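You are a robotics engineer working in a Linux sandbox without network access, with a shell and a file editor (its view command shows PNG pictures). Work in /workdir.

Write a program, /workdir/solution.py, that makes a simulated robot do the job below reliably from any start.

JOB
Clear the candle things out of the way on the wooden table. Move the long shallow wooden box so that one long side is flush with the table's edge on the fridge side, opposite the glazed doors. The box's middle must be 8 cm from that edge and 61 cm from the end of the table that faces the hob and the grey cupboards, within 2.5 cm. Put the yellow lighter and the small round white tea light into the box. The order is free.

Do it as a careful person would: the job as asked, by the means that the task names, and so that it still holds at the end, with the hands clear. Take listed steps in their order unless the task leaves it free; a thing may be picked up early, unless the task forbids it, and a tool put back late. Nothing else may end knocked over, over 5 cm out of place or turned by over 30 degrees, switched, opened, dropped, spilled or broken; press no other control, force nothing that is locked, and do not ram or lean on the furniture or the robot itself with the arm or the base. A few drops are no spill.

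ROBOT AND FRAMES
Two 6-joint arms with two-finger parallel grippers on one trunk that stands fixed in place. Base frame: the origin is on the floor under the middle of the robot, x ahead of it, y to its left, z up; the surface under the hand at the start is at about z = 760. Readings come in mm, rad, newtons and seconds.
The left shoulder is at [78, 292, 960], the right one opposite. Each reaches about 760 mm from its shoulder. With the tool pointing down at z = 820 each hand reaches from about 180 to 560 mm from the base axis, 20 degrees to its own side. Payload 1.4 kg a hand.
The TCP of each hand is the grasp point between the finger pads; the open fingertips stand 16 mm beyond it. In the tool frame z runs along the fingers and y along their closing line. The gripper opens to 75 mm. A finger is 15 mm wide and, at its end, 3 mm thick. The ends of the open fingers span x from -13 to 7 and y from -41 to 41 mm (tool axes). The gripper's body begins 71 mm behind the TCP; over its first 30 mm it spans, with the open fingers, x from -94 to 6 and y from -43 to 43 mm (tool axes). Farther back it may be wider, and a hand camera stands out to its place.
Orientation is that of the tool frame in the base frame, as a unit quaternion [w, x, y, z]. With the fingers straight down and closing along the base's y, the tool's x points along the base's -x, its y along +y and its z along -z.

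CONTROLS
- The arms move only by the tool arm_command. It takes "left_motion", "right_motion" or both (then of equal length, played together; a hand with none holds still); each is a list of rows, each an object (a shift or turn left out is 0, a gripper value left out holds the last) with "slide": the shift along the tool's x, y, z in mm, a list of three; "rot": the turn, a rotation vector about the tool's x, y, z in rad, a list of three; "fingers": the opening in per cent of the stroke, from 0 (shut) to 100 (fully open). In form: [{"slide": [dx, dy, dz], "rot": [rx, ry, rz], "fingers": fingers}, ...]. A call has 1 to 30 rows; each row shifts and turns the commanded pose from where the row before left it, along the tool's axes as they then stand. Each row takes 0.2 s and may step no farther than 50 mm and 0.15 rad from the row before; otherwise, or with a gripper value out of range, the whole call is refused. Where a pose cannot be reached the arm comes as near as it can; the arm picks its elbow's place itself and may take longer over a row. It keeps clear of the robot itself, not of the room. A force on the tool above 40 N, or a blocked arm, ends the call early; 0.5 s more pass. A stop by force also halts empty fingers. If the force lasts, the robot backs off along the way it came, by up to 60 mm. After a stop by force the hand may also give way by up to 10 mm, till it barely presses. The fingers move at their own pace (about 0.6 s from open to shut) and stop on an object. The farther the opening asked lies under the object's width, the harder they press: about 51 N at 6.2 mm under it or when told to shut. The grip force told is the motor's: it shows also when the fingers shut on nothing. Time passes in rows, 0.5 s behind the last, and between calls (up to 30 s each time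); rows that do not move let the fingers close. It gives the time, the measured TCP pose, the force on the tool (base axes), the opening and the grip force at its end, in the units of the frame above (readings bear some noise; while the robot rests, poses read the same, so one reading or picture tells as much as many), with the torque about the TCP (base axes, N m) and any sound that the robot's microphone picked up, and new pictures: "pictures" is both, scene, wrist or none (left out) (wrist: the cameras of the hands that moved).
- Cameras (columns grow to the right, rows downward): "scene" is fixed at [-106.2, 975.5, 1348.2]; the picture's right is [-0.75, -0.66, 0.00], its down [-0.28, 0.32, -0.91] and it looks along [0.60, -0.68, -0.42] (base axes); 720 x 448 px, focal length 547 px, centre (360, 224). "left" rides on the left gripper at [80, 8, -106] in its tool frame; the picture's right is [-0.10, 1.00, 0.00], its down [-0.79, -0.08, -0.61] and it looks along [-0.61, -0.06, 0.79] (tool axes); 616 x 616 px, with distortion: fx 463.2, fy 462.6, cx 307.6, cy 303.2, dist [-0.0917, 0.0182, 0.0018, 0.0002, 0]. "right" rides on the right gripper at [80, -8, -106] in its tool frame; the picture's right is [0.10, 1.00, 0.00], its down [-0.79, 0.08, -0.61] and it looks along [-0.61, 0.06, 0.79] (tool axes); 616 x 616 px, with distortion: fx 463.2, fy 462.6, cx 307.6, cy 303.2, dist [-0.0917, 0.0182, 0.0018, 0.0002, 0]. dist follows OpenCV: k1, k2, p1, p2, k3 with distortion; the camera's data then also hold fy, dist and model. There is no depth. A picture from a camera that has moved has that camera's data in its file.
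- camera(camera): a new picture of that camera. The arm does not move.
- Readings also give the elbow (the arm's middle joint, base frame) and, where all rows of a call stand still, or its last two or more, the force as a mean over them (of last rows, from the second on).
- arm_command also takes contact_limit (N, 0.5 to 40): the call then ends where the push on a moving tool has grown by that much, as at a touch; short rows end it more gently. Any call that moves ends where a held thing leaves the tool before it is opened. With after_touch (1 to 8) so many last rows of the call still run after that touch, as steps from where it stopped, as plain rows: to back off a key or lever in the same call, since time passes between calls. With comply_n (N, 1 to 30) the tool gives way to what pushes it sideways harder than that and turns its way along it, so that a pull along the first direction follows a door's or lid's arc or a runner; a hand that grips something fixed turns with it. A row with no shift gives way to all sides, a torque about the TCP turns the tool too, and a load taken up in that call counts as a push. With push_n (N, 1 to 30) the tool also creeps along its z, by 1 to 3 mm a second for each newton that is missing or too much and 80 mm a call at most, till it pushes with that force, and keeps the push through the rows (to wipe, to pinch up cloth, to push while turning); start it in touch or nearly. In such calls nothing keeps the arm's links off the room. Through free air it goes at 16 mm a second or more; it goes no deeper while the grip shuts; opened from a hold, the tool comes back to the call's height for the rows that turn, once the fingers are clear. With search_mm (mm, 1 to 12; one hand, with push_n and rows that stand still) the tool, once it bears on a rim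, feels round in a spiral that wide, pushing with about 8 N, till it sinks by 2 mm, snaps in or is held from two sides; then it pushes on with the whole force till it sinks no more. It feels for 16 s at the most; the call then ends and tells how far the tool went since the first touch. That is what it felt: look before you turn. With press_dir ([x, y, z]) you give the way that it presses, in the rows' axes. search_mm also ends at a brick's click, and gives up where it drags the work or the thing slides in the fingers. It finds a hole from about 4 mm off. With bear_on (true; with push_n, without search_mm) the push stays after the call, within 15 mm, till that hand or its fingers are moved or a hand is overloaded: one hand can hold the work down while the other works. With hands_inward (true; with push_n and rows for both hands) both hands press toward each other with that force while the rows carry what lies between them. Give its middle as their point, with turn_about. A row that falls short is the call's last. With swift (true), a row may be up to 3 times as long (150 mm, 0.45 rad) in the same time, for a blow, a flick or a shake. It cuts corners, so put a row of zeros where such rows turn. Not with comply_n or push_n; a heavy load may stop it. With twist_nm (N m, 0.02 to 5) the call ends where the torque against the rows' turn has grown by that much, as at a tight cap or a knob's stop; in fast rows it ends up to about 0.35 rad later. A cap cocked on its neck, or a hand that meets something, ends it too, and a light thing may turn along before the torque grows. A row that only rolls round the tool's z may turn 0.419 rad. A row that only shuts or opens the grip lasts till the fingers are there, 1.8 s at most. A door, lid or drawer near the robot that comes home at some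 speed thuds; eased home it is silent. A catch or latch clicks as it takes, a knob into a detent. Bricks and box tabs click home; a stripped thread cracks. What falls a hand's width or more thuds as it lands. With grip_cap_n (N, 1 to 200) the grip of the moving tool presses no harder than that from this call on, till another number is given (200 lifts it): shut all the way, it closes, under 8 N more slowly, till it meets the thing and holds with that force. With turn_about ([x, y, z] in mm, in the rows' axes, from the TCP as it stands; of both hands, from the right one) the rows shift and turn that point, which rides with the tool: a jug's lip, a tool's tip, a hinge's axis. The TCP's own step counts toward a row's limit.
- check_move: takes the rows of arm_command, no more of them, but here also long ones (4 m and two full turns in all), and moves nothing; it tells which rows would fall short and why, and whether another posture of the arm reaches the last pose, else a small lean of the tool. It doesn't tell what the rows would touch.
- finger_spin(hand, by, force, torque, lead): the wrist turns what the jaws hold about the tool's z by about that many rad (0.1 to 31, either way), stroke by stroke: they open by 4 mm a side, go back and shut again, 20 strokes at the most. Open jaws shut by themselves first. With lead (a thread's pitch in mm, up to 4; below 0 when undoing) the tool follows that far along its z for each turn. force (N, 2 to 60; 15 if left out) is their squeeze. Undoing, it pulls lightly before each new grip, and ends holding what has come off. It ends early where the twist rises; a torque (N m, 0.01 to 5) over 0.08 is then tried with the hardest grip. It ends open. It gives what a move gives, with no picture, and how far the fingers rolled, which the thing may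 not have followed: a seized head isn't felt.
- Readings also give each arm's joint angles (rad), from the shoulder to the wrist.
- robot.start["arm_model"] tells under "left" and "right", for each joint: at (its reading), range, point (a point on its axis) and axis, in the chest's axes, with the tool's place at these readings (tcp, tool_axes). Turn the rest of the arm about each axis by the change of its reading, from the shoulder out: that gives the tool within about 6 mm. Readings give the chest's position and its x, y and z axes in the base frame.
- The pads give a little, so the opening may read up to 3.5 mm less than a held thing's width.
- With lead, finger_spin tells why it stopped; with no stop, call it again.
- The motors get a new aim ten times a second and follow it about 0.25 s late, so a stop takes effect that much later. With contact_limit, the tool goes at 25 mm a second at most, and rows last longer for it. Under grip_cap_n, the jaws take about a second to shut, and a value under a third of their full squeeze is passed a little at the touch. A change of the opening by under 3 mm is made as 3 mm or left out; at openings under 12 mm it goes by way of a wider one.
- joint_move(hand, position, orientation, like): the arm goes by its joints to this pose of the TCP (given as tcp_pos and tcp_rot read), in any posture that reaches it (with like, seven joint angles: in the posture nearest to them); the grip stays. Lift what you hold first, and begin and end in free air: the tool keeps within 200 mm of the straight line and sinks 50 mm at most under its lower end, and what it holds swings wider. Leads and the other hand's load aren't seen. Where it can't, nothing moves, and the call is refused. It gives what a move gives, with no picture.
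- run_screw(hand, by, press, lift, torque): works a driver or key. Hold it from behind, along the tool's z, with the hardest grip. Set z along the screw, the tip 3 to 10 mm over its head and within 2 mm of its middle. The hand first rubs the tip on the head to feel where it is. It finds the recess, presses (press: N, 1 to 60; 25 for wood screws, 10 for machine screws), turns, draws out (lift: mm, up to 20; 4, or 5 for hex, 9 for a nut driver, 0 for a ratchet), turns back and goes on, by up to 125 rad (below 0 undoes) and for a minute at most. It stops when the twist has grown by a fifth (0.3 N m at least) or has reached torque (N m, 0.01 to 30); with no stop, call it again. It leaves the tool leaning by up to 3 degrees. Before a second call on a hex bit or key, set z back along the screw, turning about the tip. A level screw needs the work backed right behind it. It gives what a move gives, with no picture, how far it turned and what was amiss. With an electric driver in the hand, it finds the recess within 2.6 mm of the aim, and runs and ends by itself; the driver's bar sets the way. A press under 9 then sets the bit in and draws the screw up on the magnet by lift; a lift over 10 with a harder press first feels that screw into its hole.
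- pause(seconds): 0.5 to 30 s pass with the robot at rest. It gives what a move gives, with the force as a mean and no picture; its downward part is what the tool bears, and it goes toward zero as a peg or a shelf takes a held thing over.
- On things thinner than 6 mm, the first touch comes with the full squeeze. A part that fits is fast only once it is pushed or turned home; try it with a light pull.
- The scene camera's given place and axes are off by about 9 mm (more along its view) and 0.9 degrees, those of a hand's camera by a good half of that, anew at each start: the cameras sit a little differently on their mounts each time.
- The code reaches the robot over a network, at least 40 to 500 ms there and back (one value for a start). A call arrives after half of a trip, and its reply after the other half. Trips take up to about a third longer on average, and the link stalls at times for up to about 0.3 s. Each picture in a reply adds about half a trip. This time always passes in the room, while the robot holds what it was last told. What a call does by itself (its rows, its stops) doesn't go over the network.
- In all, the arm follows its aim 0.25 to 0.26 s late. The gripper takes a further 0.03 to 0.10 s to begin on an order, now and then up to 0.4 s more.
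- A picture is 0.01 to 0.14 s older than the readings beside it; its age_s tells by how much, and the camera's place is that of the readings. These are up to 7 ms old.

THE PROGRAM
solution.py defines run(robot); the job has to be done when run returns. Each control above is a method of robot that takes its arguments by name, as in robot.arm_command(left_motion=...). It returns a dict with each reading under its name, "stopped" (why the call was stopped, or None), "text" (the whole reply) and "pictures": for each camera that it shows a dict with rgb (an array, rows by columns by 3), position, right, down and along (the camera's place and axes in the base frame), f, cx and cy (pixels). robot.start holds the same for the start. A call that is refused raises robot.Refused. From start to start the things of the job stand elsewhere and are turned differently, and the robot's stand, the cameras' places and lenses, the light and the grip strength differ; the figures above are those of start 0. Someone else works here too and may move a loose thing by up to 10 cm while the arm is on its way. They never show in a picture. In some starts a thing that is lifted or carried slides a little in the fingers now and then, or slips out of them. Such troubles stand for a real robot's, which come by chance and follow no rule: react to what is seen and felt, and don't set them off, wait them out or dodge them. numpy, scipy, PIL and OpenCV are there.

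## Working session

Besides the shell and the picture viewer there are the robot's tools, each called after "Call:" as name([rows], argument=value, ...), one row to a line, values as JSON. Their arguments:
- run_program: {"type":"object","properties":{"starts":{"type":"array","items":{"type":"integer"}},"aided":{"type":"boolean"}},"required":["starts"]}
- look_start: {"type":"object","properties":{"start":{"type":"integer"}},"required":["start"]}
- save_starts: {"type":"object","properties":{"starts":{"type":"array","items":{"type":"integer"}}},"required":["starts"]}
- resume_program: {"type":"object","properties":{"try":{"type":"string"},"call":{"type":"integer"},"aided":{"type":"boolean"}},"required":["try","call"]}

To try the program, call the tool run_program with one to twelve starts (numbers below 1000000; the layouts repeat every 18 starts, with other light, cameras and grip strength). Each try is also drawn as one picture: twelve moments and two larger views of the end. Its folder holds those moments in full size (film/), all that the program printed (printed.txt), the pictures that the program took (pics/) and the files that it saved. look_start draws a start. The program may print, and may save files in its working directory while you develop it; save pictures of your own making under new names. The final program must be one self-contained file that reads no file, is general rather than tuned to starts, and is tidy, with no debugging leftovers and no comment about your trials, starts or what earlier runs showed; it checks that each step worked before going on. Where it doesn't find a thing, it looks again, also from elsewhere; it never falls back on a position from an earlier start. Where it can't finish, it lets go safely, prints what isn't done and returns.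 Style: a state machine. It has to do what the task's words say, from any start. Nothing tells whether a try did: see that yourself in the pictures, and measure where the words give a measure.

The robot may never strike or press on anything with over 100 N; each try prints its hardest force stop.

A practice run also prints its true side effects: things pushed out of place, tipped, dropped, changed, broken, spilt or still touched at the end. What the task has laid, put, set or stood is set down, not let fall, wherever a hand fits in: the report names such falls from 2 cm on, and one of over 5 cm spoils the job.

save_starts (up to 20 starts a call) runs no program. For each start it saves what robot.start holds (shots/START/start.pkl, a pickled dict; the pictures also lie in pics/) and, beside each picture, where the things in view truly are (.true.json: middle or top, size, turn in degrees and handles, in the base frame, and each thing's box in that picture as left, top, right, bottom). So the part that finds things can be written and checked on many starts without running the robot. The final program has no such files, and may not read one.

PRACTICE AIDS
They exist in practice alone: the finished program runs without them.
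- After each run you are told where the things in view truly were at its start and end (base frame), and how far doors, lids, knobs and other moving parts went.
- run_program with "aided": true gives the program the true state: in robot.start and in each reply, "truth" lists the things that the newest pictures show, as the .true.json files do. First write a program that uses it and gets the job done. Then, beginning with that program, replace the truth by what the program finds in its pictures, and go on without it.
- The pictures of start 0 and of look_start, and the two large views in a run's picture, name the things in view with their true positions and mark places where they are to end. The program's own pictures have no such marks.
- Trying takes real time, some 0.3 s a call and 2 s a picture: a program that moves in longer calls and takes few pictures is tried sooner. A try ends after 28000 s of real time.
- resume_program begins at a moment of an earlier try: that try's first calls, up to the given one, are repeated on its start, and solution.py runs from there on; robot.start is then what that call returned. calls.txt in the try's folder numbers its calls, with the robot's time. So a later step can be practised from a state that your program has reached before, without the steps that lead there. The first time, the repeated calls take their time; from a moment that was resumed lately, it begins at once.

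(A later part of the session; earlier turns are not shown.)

View /workdir/x.png

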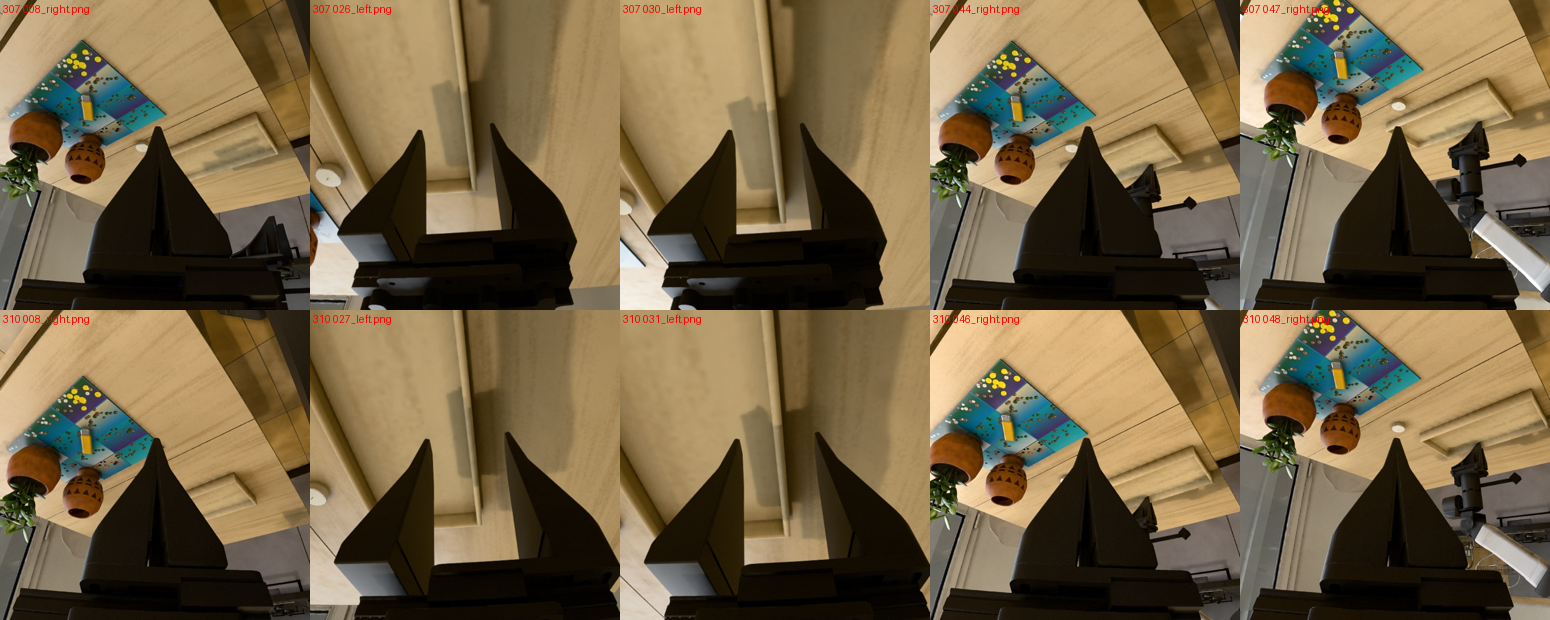

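Call:
run_program(starts=[312,313,314,315,316,317,318,319,320,321,322,323])

```text
start 312: the program ran to its end; ended at 193 s after 142 calls; force stops 0; side effects: none; picture: runs/030_start312/film.png
truly, at the start (base frame, mm): seed box middle [364.0, 188.0, 775.0], turned 0.0 degrees; drop-leaf table top [650.0, 280.0, 760.0], turned 0.0 degrees; lighter middle [564.0, -185.0, 769.0], turned 42.0 degrees; tea light middle [506.0, -15.0, 767.0], turned -78.0 degrees; glass table mat middle [600.0, -173.0, 762.0], turned 0.0 degrees; carved coconut bowl middle [662.0, -102.0, 823.0], turned 0.0 degrees
truly, at the end (base frame, mm): seed box middle [334.0, 9.0, 775.0], turned -91.0 degrees; drop-leaf table top [650.0, 280.0, 760.0], turned 0.0 degrees; lighter middle [343.0, 35.0, 772.0], turned 92.0 degrees; tea light middle [337.0, -55.0, 774.0], turned -68.0 degrees
truly, parts that move: table leaf turns from 0 (shut) to 90 (open) degrees: -0 at the start, -0 to -0 on the way, -0 at the end
Done: the box is in its place with both things in it

start 313: the program ran to its end; ended at 217 s after 185 calls; force stops 0; side effects: none; picture: runs/030_start313/film.png
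truly, at the start (base frame, mm): seed box middle [476.0, 323.0, 775.0], turned 0.0 degrees; drop-leaf table top [650.0, 330.0, 760.0], turned 0.0 degrees; lighter middle [564.0, -135.0, 769.0], turned 42.0 degrees; tea light middle [594.0, 97.0, 767.0], turned -117.0 degrees; glass table mat middle [600.0, -123.0, 762.0], turned 0.0 degrees; carved coconut bowl middle [662.0, -52.0, 823.0], turned 0.0 degrees
truly, at the end (base frame, mm): seed box middle [335.0, 53.0, 775.0], turned -90.0 degrees; drop-leaf table top [650.0, 330.0, 760.0], turned 0.0 degrees; lighter middle [331.0, -19.0, 772.0], turned 46.0 degrees; tea light middle [338.0, 106.0, 774.0], turned -133.0 degrees; glass table mat middle [600.0, -123.0, 762.0], turned 0.0 degrees
truly, parts that move: table leaf turns from 0 (shut) to 90 (open) degrees: -0 at the start, -0 to -0 on the way, -0 at the end
Done: the box is in its place with both things in it

start 314: the program ran to its end; ended at 236 s after 193 calls; force stops 0; side effects: none; picture: runs/030_start314/film.png
truly, at the start (base frame, mm): seed box middle [443.0, 184.0, 775.0], turned 0.0 degrees; drop-leaf table top [650.0, 330.0, 760.0], turned 0.0 degrees; lighter middle [564.0, -135.0, 769.0], turned 42.0 degrees; tea light middle [505.0, 27.0, 767.0], turned -15.0 degrees; glass table mat middle [600.0, -123.0, 762.0], turned 0.0 degrees; carved coconut bowl middle [662.0, -52.0, 823.0], turned 0.0 degrees
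truly, at the end (base frame, mm): seed box middle [333.0, 55.0, 775.0], turned -90.0 degrees; drop-leaf table top [650.0, 330.0, 760.0], turned 0.0 degrees; lighter middle [333.0, -13.0, 772.0], turned 47.0 degrees; tea light middle [336.0, 110.0, 774.0], turned -18.0 degrees; glass table mat middle [600.0, -123.0, 762.0], turned 0.0 degrees
GRASP_BOX: the box is no longer where it was
Done: the box is in its place with both things in it

start 315: the program ran to its end; ended at 211 s after 178 calls; force stops 0; side effects: none; picture: runs/030_start315/film.png
truly, at the start (base frame, mm): seed box middle [377.0, 175.0, 775.0], turned 0.0 degrees; drop-leaf table top [650.0, 330.0, 760.0], turned 0.0 degrees; lighter middle [564.0, -135.0, 769.0], turned 42.0 degrees; tea light middle [608.0, 70.0, 767.0], turned -165.0 degrees; glass table mat middle [600.0, -123.0, 762.0], turned 0.0 degrees; carved coconut bowl middle [662.0, -52.0, 823.0], turned 0.0 degrees; jade plant middle [690.0, -175.0, 854.0], turned 0.0 degrees
truly, at the end (base frame, mm): seed box middle [333.0, 55.0, 775.0], turned -90.0 degrees; drop-leaf table top [650.0, 330.0, 760.0], turned 0.0 degrees; lighter middle [320.0, -19.0, 772.0], turned 47.0 degrees; tea light middle [336.0, 104.0, 774.0], turned 174.0 degrees; glass table mat middle [600.0, -123.0, 762.0], turned 0.0 degrees
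truly, parts that move: table leaf turns from 0 (shut) to 90 (open) degrees: -0 at the start, -0 to -0 on the way, -0 at the end
PICK: the tea light is no longer where it was
Done: the box is in its place with both things in it

start 316: the program ran to its end; ended at 188 s after 152 calls; force stops 0; side effects: none; picture: runs/030_start316/film.png
truly, at the start (base frame, mm): seed box middle [507.0, 326.0, 775.0], turned 0.0 degrees; drop-leaf table top [650.0, 380.0, 760.0], turned 0.0 degrees; lighter middle [564.0, -85.0, 769.0], turned 42.0 degrees; tea light middle [534.0, 86.0, 767.0], turned 143.0 degrees; glass table mat middle [600.0, -73.0, 762.0], turned 0.0 degrees; carved coconut bowl middle [662.0, -2.0, 823.0], turned 0.0 degrees
truly, at the end (base frame, mm): seed box middle [334.0, 102.0, 775.0], turned -90.0 degrees; drop-leaf table top [650.0, 380.0, 760.0], turned 0.0 degrees; lighter middle [328.0, 31.0, 772.0], turned 51.0 degrees; tea light middle [333.0, 160.0, 774.0], turned 143.0 degrees; glass table mat middle [600.0, -73.0, 762.0], turned 0.0 degrees
truly, parts that move: table leaf turns from 0 (shut) to 90 (open) degrees: -0 at the start, -0 to -0 on the way, -0 at the end
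Done: the box is in its place with both things in it

start 317: the program ran to its end; ended at 196 s after 144 calls; force stops 0; side effects: none; picture: runs/030_start317/film.png
truly, at the start (base frame, mm): seed box middle [479.0, 143.0, 775.0], turned 0.0 degrees; drop-leaf table top [650.0, 330.0, 760.0], turned 0.0 degrees; lighter middle [564.0, -135.0, 769.0], turned 42.0 degrees; tea light middle [577.0, 30.0, 767.0], turned 104.0 degrees; glass table mat middle [600.0, -123.0, 762.0], turned 0.0 degrees; carved coconut bowl middle [662.0, -52.0, 823.0], turned 0.0 degrees; jade plant middle [690.0, -175.0, 854.0], turned 0.0 degrees
truly, at the end (base frame, mm): seed box middle [336.0, 52.0, 775.0], turned -90.0 degrees; drop-leaf table top [650.0, 330.0, 760.0], turned 0.0 degrees; lighter middle [329.0, -21.0, 772.0], turned 46.0 degrees; tea light middle [338.0, 104.0, 774.0], turned 96.0 degrees; glass table mat middle [600.0, -123.0, 762.0], turned 0.0 degrees
truly, parts that move: table leaf turns from 0 (shut) to 90 (open) degrees: -0 at the start, -0 to -0 on the way, -0 at the end
Done: the box is in its place with both things in it

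start 318: the program ran to its end; ended at 218 s after 149 calls; force stops 0; side effects: none; picture: runs/030_start318/film.png
truly, at the start (base frame, mm): seed box middle [404.0, 297.0, 775.0], turned 0.0 degrees; drop-leaf table top [650.0, 380.0, 760.0], turned 0.0 degrees; lighter middle [564.0, -85.0, 769.0], turned 42.0 degrees; tea light middle [545.0, 84.0, 767.0], turned -116.0 degrees; glass table mat middle [600.0, -73.0, 762.0], turned 0.0 degrees; carved coconut bowl middle [662.0, -2.0, 823.0], turned 0.0 degrees; jade plant middle [690.0, -125.0, 854.0], turned 0.0 degrees
truly, at the end (base frame, mm): seed box middle [333.0, 103.0, 775.0], turned -90.0 degrees; drop-leaf table top [650.0, 380.0, 760.0], turned 0.0 degrees; lighter middle [327.0, 29.0, 772.0], turned 50.0 degrees; tea light middle [336.0, 156.0, 774.0], turned -120.0 degrees; glass table mat middle [600.0, -73.0, 762.0], turned 0.0 degrees
truly, parts that move: table leaf turns from 0 (shut) to 90 (open) degrees: -0 at the start, -0 to -0 on the way, -0 at the end
Done: the box is in its place with both things in it

start 319: the program ran to its end; ended at 205 s after 175 calls; force stops 0; side effects: none; picture: runs/030_start319/film.png
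truly, at the start (base frame, mm): seed box middle [407.0, 212.0, 775.0], turned 0.0 degrees; drop-leaf table top [650.0, 330.0, 760.0], turned 0.0 degrees; lighter middle [564.0, -135.0, 769.0], turned 42.0 degrees; tea light middle [629.0, 66.0, 767.0], turned 125.0 degrees; glass table mat middle [600.0, -123.0, 762.0], turned 0.0 degrees; carved coconut bowl middle [662.0, -52.0, 823.0], turned 0.0 degrees
truly, at the end (base frame, mm): seed box middle [335.0, 59.0, 775.0], turned -89.0 degrees; drop-leaf table top [650.0, 330.0, 760.0], turned 0.0 degrees; lighter middle [334.0, -13.0, 772.0], turned 47.0 degrees; tea light middle [343.0, 111.0, 774.0], turned 117.0 degrees; glass table mat middle [600.0, -123.0, 762.0], turned 0.0 degrees
truly, parts that move: table leaf turns from 0 (shut) to 90 (open) degrees: -0 at the start, -0 to -0 on the way, -0 at the end
GRASP_BOX: the box is no longer where it was
Done: the box is in its place with both things in it

start 320: the program ran to its end; ended at 173 s after 146 calls; force stops 0; side effects: none; picture: runs/030_start320/film.png
truly, at the start (base frame, mm): seed box middle [391.0, 260.0, 775.0], turned 0.0 degrees; drop-leaf table top [650.0, 380.0, 760.0], turned 0.0 degrees; lighter middle [564.0, -85.0, 769.0], turned 42.0 degrees; tea light middle [615.0, 154.0, 767.0], turned -177.0 degrees; glass table mat middle [600.0, -73.0, 762.0], turned 0.0 degrees; carved coconut bowl middle [662.0, -2.0, 823.0], turned 0.0 degrees; jade plant middle [690.0, -125.0, 854.0], turned 0.0 degrees
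truly, at the end (base frame, mm): seed box middle [333.0, 102.0, 775.0], turned 90.0 degrees; drop-leaf table top [650.0, 380.0, 760.0], turned 0.0 degrees; lighter middle [322.0, 27.0, 772.0], turned 51.0 degrees; tea light middle [334.0, 154.0, 774.0], turned 169.0 degrees; glass table mat middle [600.0, -73.0, 762.0], turned 0.0 degrees
truly, parts that move: table leaf turns from 0 (shut) to 90 (open) degrees: -0 at the start, -0 to -0 on the way, -0 at the end
Done: the box is in its place with both things in it

start 321: the program ran to its end; ended at 233 s after 177 calls; force stops 0; side effects: none; picture: runs/030_start321/film.png
truly, at the start (base frame, mm): seed box middle [523.0, 121.0, 775.0], turned 0.0 degrees; drop-leaf table top [650.0, 280.0, 760.0], turned 0.0 degrees; lighter middle [564.0, -185.0, 769.0], turned 42.0 degrees; tea light middle [490.0, -22.0, 767.0], turned -29.0 degrees; glass table mat middle [600.0, -173.0, 762.0], turned 0.0 degrees; carved coconut bowl middle [662.0, -102.0, 823.0], turned 0.0 degrees; jade plant middle [690.0, -225.0, 854.0], turned 0.0 degrees
truly, at the end (base frame, mm): seed box middle [334.0, 9.0, 775.0], turned -90.0 degrees; drop-leaf table top [650.0, 280.0, 760.0], turned 0.0 degrees; lighter middle [329.0, 43.0, 772.0], turned 93.0 degrees; tea light middle [325.0, -53.0, 774.0], turned -20.0 degrees; glass table mat middle [600.0, -173.0, 762.0], turned 0.0 degrees
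truly, parts that move: table leaf turns from 0 (shut) to 90 (open) degrees: -0 at the start, -0 to -0 on the way, -0 at the end
GRASP_BOX: the box is no longer where it was
Done: the box is in its place with both things in it

start 322: the program ran to its end; ended at 191 s after 143 calls; force stops 0; side effects: none; picture: runs/030_start322/film.png
truly, at the start (base frame, mm): seed box middle [477.0, 289.0, 775.0], turned 0.0 degrees; drop-leaf table top [650.0, 380.0, 760.0], turned 0.0 degrees; lighter middle [564.0, -85.0, 769.0], turned 42.0 degrees; tea light middle [573.0, 112.0, 767.0], turned -115.0 degrees; glass table mat middle [600.0, -73.0, 762.0], turned 0.0 degrees; carved coconut bowl middle [662.0, -2.0, 823.0], turned 0.0 degrees
truly, at the end (base frame, mm): seed box middle [334.0, 98.0, 775.0], turned 90.0 degrees; drop-leaf table top [650.0, 380.0, 760.0], turned 0.0 degrees; lighter middle [325.0, 23.0, 772.0], turned 50.0 degrees; tea light middle [337.0, 152.0, 774.0], turned -124.0 degrees; glass table mat middle [600.0, -73.0, 762.0], turned 0.0 degrees
truly, parts that move: table leaf turns from 0 (shut) to 90 (open) degrees: -0 at the start, -0 to -0 on the way, -0 at the end
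Done: the box is in its place with both things in it

start 323: the program ran to its end; ended at 240 s after 171 calls; force stops 0; side effects: none; picture: runs/030_start323/film.png
truly, at the start (base frame, mm): seed box middle [509.0, 266.0, 775.0], turned 0.0 degrees; drop-leaf table top [650.0, 380.0, 760.0], turned 0.0 degrees; lighter middle [564.0, -85.0, 769.0], turned 42.0 degrees; tea light middle [646.0, 93.0, 767.0], turned -179.0 degrees; glass table mat middle [600.0, -73.0, 762.0], turned 0.0 degrees; carved coconut bowl middle [662.0, -2.0, 823.0], turned 0.0 degrees; jade plant middle [690.0, -125.0, 854.0], turned 0.0 degrees
truly, at the end (base frame, mm): seed box middle [336.0, 101.0, 775.0], turned -90.0 degrees; drop-leaf table top [650.0, 380.0, 760.0], turned 0.0 degrees; lighter middle [330.0, 32.0, 772.0], turned 52.0 degrees; tea light middle [367.0, 151.0, 774.0], turned -157.0 degrees
truly, parts that move: table leaf turns from 0 (shut) to 90 (open) degrees: -0 at the start, -0 to -0 on the way, -0 at the end
Done: the box is in its place with both things in it
```

Call:
run_program(starts=[41017,73452,128903,205114,317725,402266,518837,604448,711119,823330,905551,987662])

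```text
start 41017: the program ran to its end; ended at 242 s after 200 calls; force stops 0; side effects: none; picture: runs/031_start41017/film.png
truly, at the start (base frame, mm): seed box middle [407.0, 212.0, 775.0], turned 0.0 degrees; drop-leaf table top [650.0, 330.0, 760.0], turned 0.0 degrees; lighter middle [564.0, -135.0, 769.0], turned 42.0 degrees; tea light middle [629.0, 66.0, 767.0], turned 125.0 degrees; glass table mat middle [600.0, -123.0, 762.0], turned 0.0 degrees; carved coconut bowl middle [662.0, -52.0, 823.0], turned 0.0 degrees
truly, at the end (base frame, mm): seed box middle [331.0, 49.0, 775.0], turned 90.0 degrees; drop-leaf table top [650.0, 330.0, 760.0], turned 0.0 degrees; lighter middle [333.0, -18.0, 772.0], turned 47.0 degrees; tea light middle [348.0, 97.0, 774.0], turned 112.0 degrees; glass table mat middle [600.0, -123.0, 762.0], turned 0.0 degrees
truly, parts that move: table leaf turns from 0 (shut) to 90 (open) degrees: -0 at the start, -0 to -0 on the way, -0 at the end
Done: the box is in its place with both things in it

start 73452: the program ran to its end; ended at 272 s after 167 calls; force stops 0; side effects: none; picture: runs/031_start73452/film.png
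truly, at the start (base frame, mm): seed box middle [404.0, 297.0, 775.0], turned 0.0 degrees; drop-leaf table top [650.0, 380.0, 760.0], turned 0.0 degrees; lighter middle [564.0, -85.0, 769.0], turned 42.0 degrees; tea light middle [545.0, 84.0, 767.0], turned -116.0 degrees; glass table mat middle [600.0, -73.0, 762.0], turned 0.0 degrees; carved coconut bowl middle [662.0, -2.0, 823.0], turned 0.0 degrees; jade plant middle [690.0, -125.0, 854.0], turned 0.0 degrees
truly, at the end (base frame, mm): seed box middle [330.0, 100.0, 775.0], turned -90.0 degrees; drop-leaf table top [650.0, 380.0, 760.0], turned 0.0 degrees; lighter middle [327.0, 22.0, 772.0], turned 72.0 degrees; tea light middle [330.0, 153.0, 774.0], turned -121.0 degrees; glass table mat middle [600.0, -73.0, 762.0], turned 0.0 degrees
truly, parts that move: table leaf turns from 0 (shut) to 90 (open) degrees: -0 at the start, -0 to -0 on the way, -0 at the end
GRASP_BOX: the box is no longer where it was
Done: the box is in its place with both things in it

start 128903: the program ran to its end; ended at 165 s after 142 calls; force stops 0; side effects: none; picture: runs/031_start128903/film.png
truly, at the start (base frame, mm): seed box middle [485.0, 237.0, 775.0], turned 0.0 degrees; drop-leaf table top [650.0, 280.0, 760.0], turned 0.0 degrees; lighter middle [564.0, -185.0, 769.0], turned 42.0 degrees; tea light middle [558.0, 47.0, 767.0], turned 77.0 degrees; glass table mat middle [600.0, -173.0, 762.0], turned 0.0 degrees
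truly, at the end (base frame, mm): seed box middle [333.0, 9.0, 775.0], turned -90.0 degrees; drop-leaf table top [650.0, 280.0, 760.0], turned 0.0 degrees; lighter middle [332.0, -60.0, 772.0], turned 41.0 degrees; tea light middle [332.0, 70.0, 774.0], turned 62.0 degrees; glass table mat middle [600.0, -173.0, 762.0], turned 0.0 degrees
truly, parts that move: table leaf turns from 0 (shut) to 90 (open) degrees: -0 at the start, -0 to -0 on the way, -0 at the end
Done: the box is in its place with both things in it

start 205114: the program ran to its end; ended at 238 s after 149 calls; force stops 0; side effects: none; picture: runs/031_start205114/film.png
truly, at the start (base frame, mm): seed box middle [518.0, 260.0, 775.0], turned 0.0 degrees; drop-leaf table top [650.0, 330.0, 760.0], turned 0.0 degrees; lighter middle [564.0, -135.0, 769.0], turned 42.0 degrees; tea light middle [608.0, 100.0, 767.0], turned -126.0 degrees; glass table mat middle [600.0, -123.0, 762.0], turned 0.0 degrees; carved coconut bowl middle [662.0, -52.0, 823.0], turned 0.0 degrees
truly, at the end (base frame, mm): seed box middle [334.0, 53.0, 775.0], turned -90.0 degrees; drop-leaf table top [650.0, 330.0, 760.0], turned 0.0 degrees; lighter middle [327.0, -15.0, 772.0], turned 46.0 degrees; tea light middle [336.0, 106.0, 774.0], turned -141.0 degrees
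truly, parts that move: table leaf turns from 0 (shut) to 90 (open) degrees: -0 at the start, -0 to -0 on the way, -0 at the end
Done: the box is in its place with both things in it

start 317725: the program ran to its end; ended at 175 s after 147 calls; force stops 0; side effects: none; picture: runs/031_start317725/film.png
truly, at the start (base frame, mm): seed box middle [476.0, 323.0, 775.0], turned 0.0 degrees; drop-leaf table top [650.0, 330.0, 760.0], turned 0.0 degrees; lighter middle [564.0, -135.0, 769.0], turned 42.0 degrees; tea light middle [594.0, 97.0, 767.0], turned -117.0 degrees; glass table mat middle [600.0, -123.0, 762.0], turned 0.0 degrees; carved coconut bowl middle [662.0, -52.0, 823.0], turned 0.0 degrees
truly, at the end (base frame, mm): seed box middle [336.0, 57.0, 775.0], turned -90.0 degrees; drop-leaf table top [650.0, 330.0, 760.0], turned 0.0 degrees; lighter middle [337.0, -15.0, 772.0], turned 46.0 degrees; tea light middle [338.0, 115.0, 774.0], turned -130.0 degrees; glass table mat middle [600.0, -123.0, 762.0], turned 0.0 degrees
truly, parts that move: table leaf turns from 0 (shut) to 90 (open) degrees: -0 at the start, -0 to -0 on the way, -0 at the end
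Done: the box is in its place with both things in it

start 402266: the program ran to its end; ended at 219 s after 173 calls; force stops 0; side effects: none; picture: runs/031_start402266/film.png
truly, at the start (base frame, mm): seed box middle [377.0, 168.0, 775.0], turned 0.0 degrees; drop-leaf table top [650.0, 330.0, 760.0], turned 0.0 degrees; lighter middle [564.0, -135.0, 769.0], turned 42.0 degrees; tea light middle [585.0, 59.0, 767.0], turned -115.0 degrees; glass table mat middle [600.0, -123.0, 762.0], turned 0.0 degrees; carved coconut bowl middle [662.0, -52.0, 823.0], turned 0.0 degrees
truly, at the end (base frame, mm): seed box middle [331.0, 57.0, 775.0], turned -91.0 degrees; drop-leaf table top [650.0, 330.0, 760.0], turned 0.0 degrees; lighter middle [319.0, -17.0, 772.0], turned 48.0 degrees; tea light middle [333.0, 110.0, 774.0], turned -126.0 degrees
truly, parts that move: table leaf turns from 0 (shut) to 90 (open) degrees: -0 at the start, -0 to -0 on the way, -0 at the end
GRASP_BOX: the box is no longer where it was
Done: the box is in its place with both things in it

start 518837: the program ran to its end; ended at 189 s after 147 calls; force stops 0; side effects: none; picture: runs/031_start518837/film.png
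truly, at the start (base frame, mm): seed box middle [485.0, 237.0, 775.0], turned 0.0 degrees; drop-leaf table top [650.0, 280.0, 760.0], turned 0.0 degrees; lighter middle [564.0, -185.0, 769.0], turned 42.0 degrees; tea light middle [558.0, 47.0, 767.0], turned 77.0 degrees; glass table mat middle [600.0, -173.0, 762.0], turned 0.0 degrees; carved coconut bowl middle [662.0, -102.0, 823.0], turned 0.0 degrees
truly, at the end (base frame, mm): seed box middle [332.0, 12.0, 775.0], turned -90.0 degrees; drop-leaf table top [650.0, 280.0, 760.0], turned 0.0 degrees; lighter middle [332.0, -58.0, 772.0], turned 42.0 degrees; tea light middle [335.0, 69.0, 774.0], turned 64.0 degrees; glass table mat middle [600.0, -173.0, 762.0], turned 0.0 degrees
truly, parts that move: table leaf turns from 0 (shut) to 90 (open) degrees: -0 at the start, -0 to -0 on the way, -0 at the end
Done: the box is in its place with both things in it

start 604448: the program ran to its end; ended at 171 s after 146 calls; force stops 0; side effects: none; picture: runs/031_start604448/film.png
truly, at the start (base frame, mm): seed box middle [443.0, 184.0, 775.0], turned 0.0 degrees; drop-leaf table top [650.0, 330.0, 760.0], turned 0.0 degrees; lighter middle [564.0, -135.0, 769.0], turned 42.0 degrees; tea light middle [505.0, 27.0, 767.0], turned -15.0 degrees; glass table mat middle [600.0, -123.0, 762.0], turned 0.0 degrees; carved coconut bowl middle [662.0, -52.0, 823.0], turned 0.0 degrees; jade plant middle [690.0, -175.0, 854.0], turned 0.0 degrees
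truly, at the end (base frame, mm): seed box middle [335.0, 56.0, 775.0], turned -90.0 degrees; drop-leaf table top [650.0, 330.0, 760.0], turned 0.0 degrees; lighter middle [339.0, -13.0, 772.0], turned 46.0 degrees; tea light middle [340.0, 112.0, 774.0], turned -18.0 degrees; glass table mat middle [600.0, -123.0, 762.0], turned 0.0 degrees
truly, parts that move: table leaf turns from 0 (shut) to 90 (open) degrees: -0 at the start, -0 to -0 on the way, -0 at the end
Done: the box is in its place with both things in it

start 711119: the program ran to its end; ended at 250 s after 176 calls; force stops 0; side effects: none; picture: runs/031_start711119/film.png
truly, at the start (base frame, mm): seed box middle [479.0, 143.0, 775.0], turned 0.0 degrees; drop-leaf table top [650.0, 330.0, 760.0], turned 0.0 degrees; lighter middle [564.0, -135.0, 769.0], turned 42.0 degrees; tea light middle [577.0, 30.0, 767.0], turned 104.0 degrees; glass table mat middle [600.0, -123.0, 762.0], turned 0.0 degrees; carved coconut bowl middle [662.0, -52.0, 823.0], turned 0.0 degrees; jade plant middle [690.0, -175.0, 854.0], turned 0.0 degrees
truly, at the end (base frame, mm): seed box middle [335.0, 55.0, 775.0], turned -89.0 degrees; drop-leaf table top [650.0, 330.0, 760.0], turned 0.0 degrees; lighter middle [324.0, -15.0, 772.0], turned 47.0 degrees; tea light middle [335.0, 105.0, 774.0], turned 95.0 degrees; glass table mat middle [600.0, -123.0, 762.0], turned 0.0 degrees
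truly, parts that move: table leaf turns from 0 (shut) to 90 (open) degrees: -0 at the start, -0 to -0 on the way, -0 at the end
GRASP_BOX: the box is no longer where it was
Done: the box is in its place with both things in it

start 823330: the program ran to its end; ended at 214 s after 149 calls; force stops 0; side effects: none; picture: runs/031_start823330/film.png
truly, at the start (base frame, mm): seed box middle [507.0, 326.0, 775.0], turned 0.0 degrees; drop-leaf table top [650.0, 380.0, 760.0], turned 0.0 degrees; lighter middle [564.0, -85.0, 769.0], turned 42.0 degrees; tea light middle [534.0, 86.0, 767.0], turned 143.0 degrees; glass table mat middle [600.0, -73.0, 762.0], turned 0.0 degrees; carved coconut bowl middle [662.0, -2.0, 823.0], turned 0.0 degrees
truly, at the end (base frame, mm): seed box middle [333.0, 96.0, 775.0], turned 89.0 degrees; drop-leaf table top [650.0, 380.0, 760.0], turned 0.0 degrees; lighter middle [323.0, 21.0, 772.0], turned 51.0 degrees; tea light middle [334.0, 151.0, 774.0], turned 139.0 degrees
truly, parts that move: table leaf turns from 0 (shut) to 90 (open) degrees: -0 at the start, -0 to -0 on the way, -0 at the end
Done: the box is in its place with both things in it

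start 905551: the program ran to its end; ended at 190 s after 161 calls; force stops 0; side effects: none; picture: runs/031_start905551/film.png
truly, at the start (base frame, mm): seed box middle [476.0, 323.0, 775.0], turned 0.0 degrees; drop-leaf table top [650.0, 330.0, 760.0], turned 0.0 degrees; lighter middle [564.0, -135.0, 769.0], turned 42.0 degrees; tea light middle [594.0, 97.0, 767.0], turned -117.0 degrees; glass table mat middle [600.0, -123.0, 762.0], turned 0.0 degrees; carved coconut bowl middle [662.0, -52.0, 823.0], turned 0.0 degrees
truly, at the end (base frame, mm): seed box middle [331.0, 53.0, 775.0], turned -90.0 degrees; drop-leaf table top [650.0, 330.0, 760.0], turned 0.0 degrees; lighter middle [332.0, -26.0, 772.0], turned 67.0 degrees; tea light middle [336.0, 106.0, 774.0], turned -132.0 degrees; glass table mat middle [600.0, -123.0, 762.0], turned 0.0 degrees
truly, parts that move: table leaf turns from 0 (shut) to 90 (open) degrees: -0 at the start, -0 to -0 on the way, -0 at the end
PICK: the lighter is no longer where it was
Done: the box is in its place with both things in it

start 987662: the program ran to its end; ended at 238 s after 152 calls; force stops 0; side effects: none; picture: runs/031_start987662/film.png
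truly, at the start (base frame, mm): seed box middle [377.0, 168.0, 775.0], turned 0.0 degrees; drop-leaf table top [650.0, 330.0, 760.0], turned 0.0 degrees; lighter middle [564.0, -135.0, 769.0], turned 42.0 degrees; tea light middle [585.0, 59.0, 767.0], turned -115.0 degrees; glass table mat middle [600.0, -123.0, 762.0], turned 0.0 degrees; carved coconut bowl middle [662.0, -52.0, 823.0], turned 0.0 degrees; jade plant middle [690.0, -175.0, 854.0], turned 0.0 degrees
truly, at the end (base frame, mm): seed box middle [335.0, 55.0, 775.0], turned -90.0 degrees; drop-leaf table top [650.0, 330.0, 760.0], turned 0.0 degrees; lighter middle [324.0, -20.0, 772.0], turned 47.0 degrees; tea light middle [335.0, 111.0, 774.0], turned -125.0 degrees
truly, parts that move: table leaf turns from 0 (shut) to 90 (open) degrees: -0 at the start, -0 to -0 on the way, -0 at the end
Done: the box is in its place with both things in it
```

View /workdir/runs/030_start323/film.png

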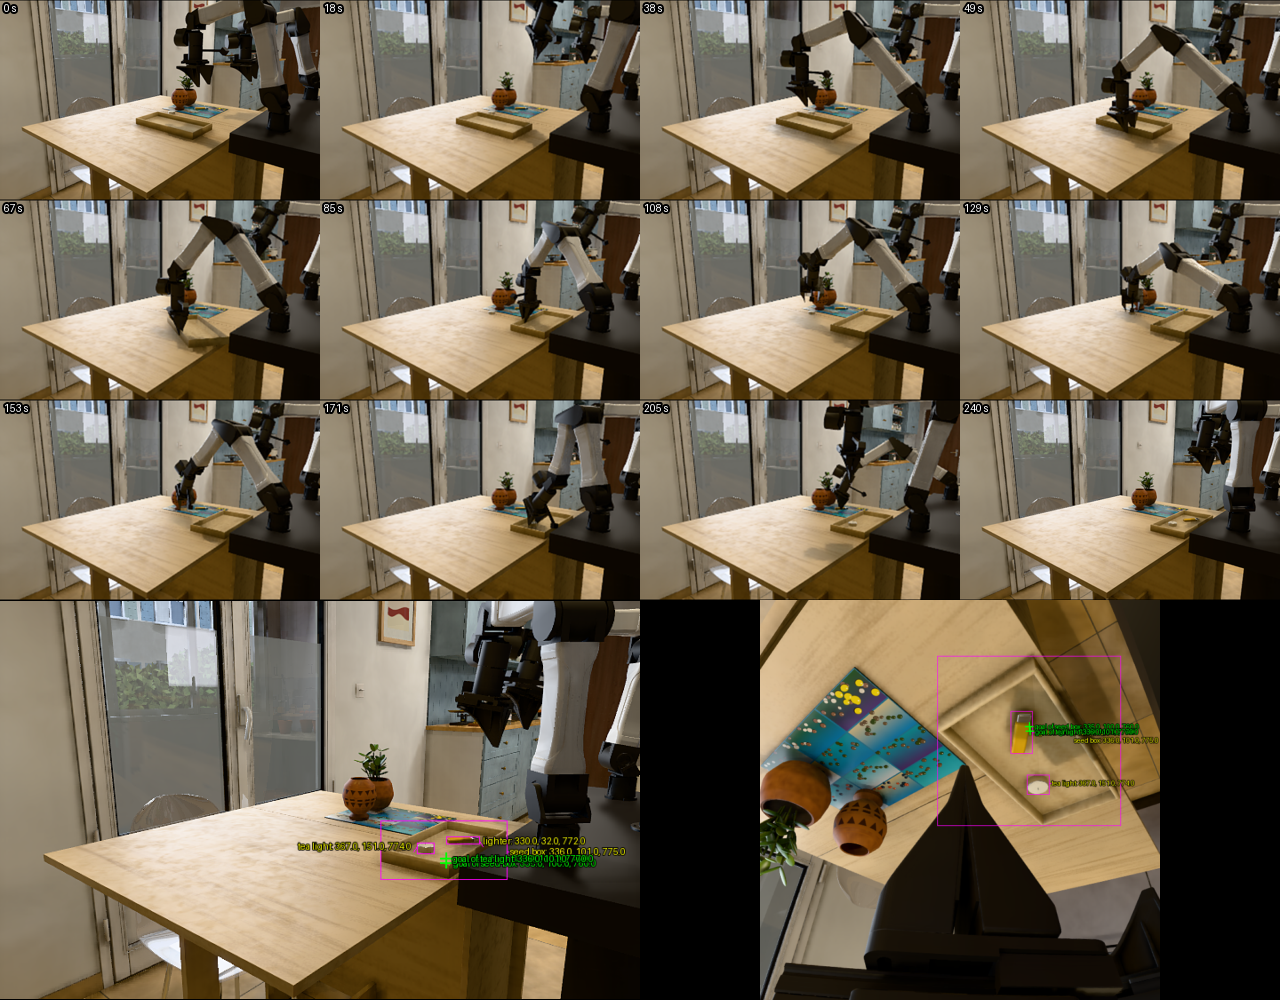

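```bash
cd /workdir && md5sum solution.py final_b.py && wc -l solution.py && python3 -m py_compile solution.py && echo compiles && grep -nE "open\(|np\.load|pickle|imread|imwrite|truth|\.save\(" solution.py; grep -n "^import\|^from" solution.py; ls runs | tail -40
```

```text
2bca5de4f68e4e5cc16aef08f3210e73  solution.py
2bca5de4f68e4e5cc16aef08f3210e73  final_b.py
1318 solution.py
compiles
7:import copy
8:import itertools
9:from collections import Counter
10:from dataclasses import dataclass
11:from enum import Enum, auto
13:import cv2
14:import numpy as np
15:from scipy import ndimage, optimize
16:from scipy.spatial.transform import Rotation
028_start206
028_start207
028_start208
028_start209
029_start300
029_start301
029_start302
029_start303
029_start304
029_start305
029_start306
029_start307
029_start308
029_start309
029_start310
029_start311
030_start312
030_start313
030_start314
030_start315
030_start316
030_start317
030_start318
030_start319
030_start320
030_start321
030_start322
030_start323
031_start128903
031_start205114
031_start317725
031_start402266
031_start41017
031_start518837
031_start604448
031_start711119
031_start73452
031_start823330
031_start905551
031_start987662
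```

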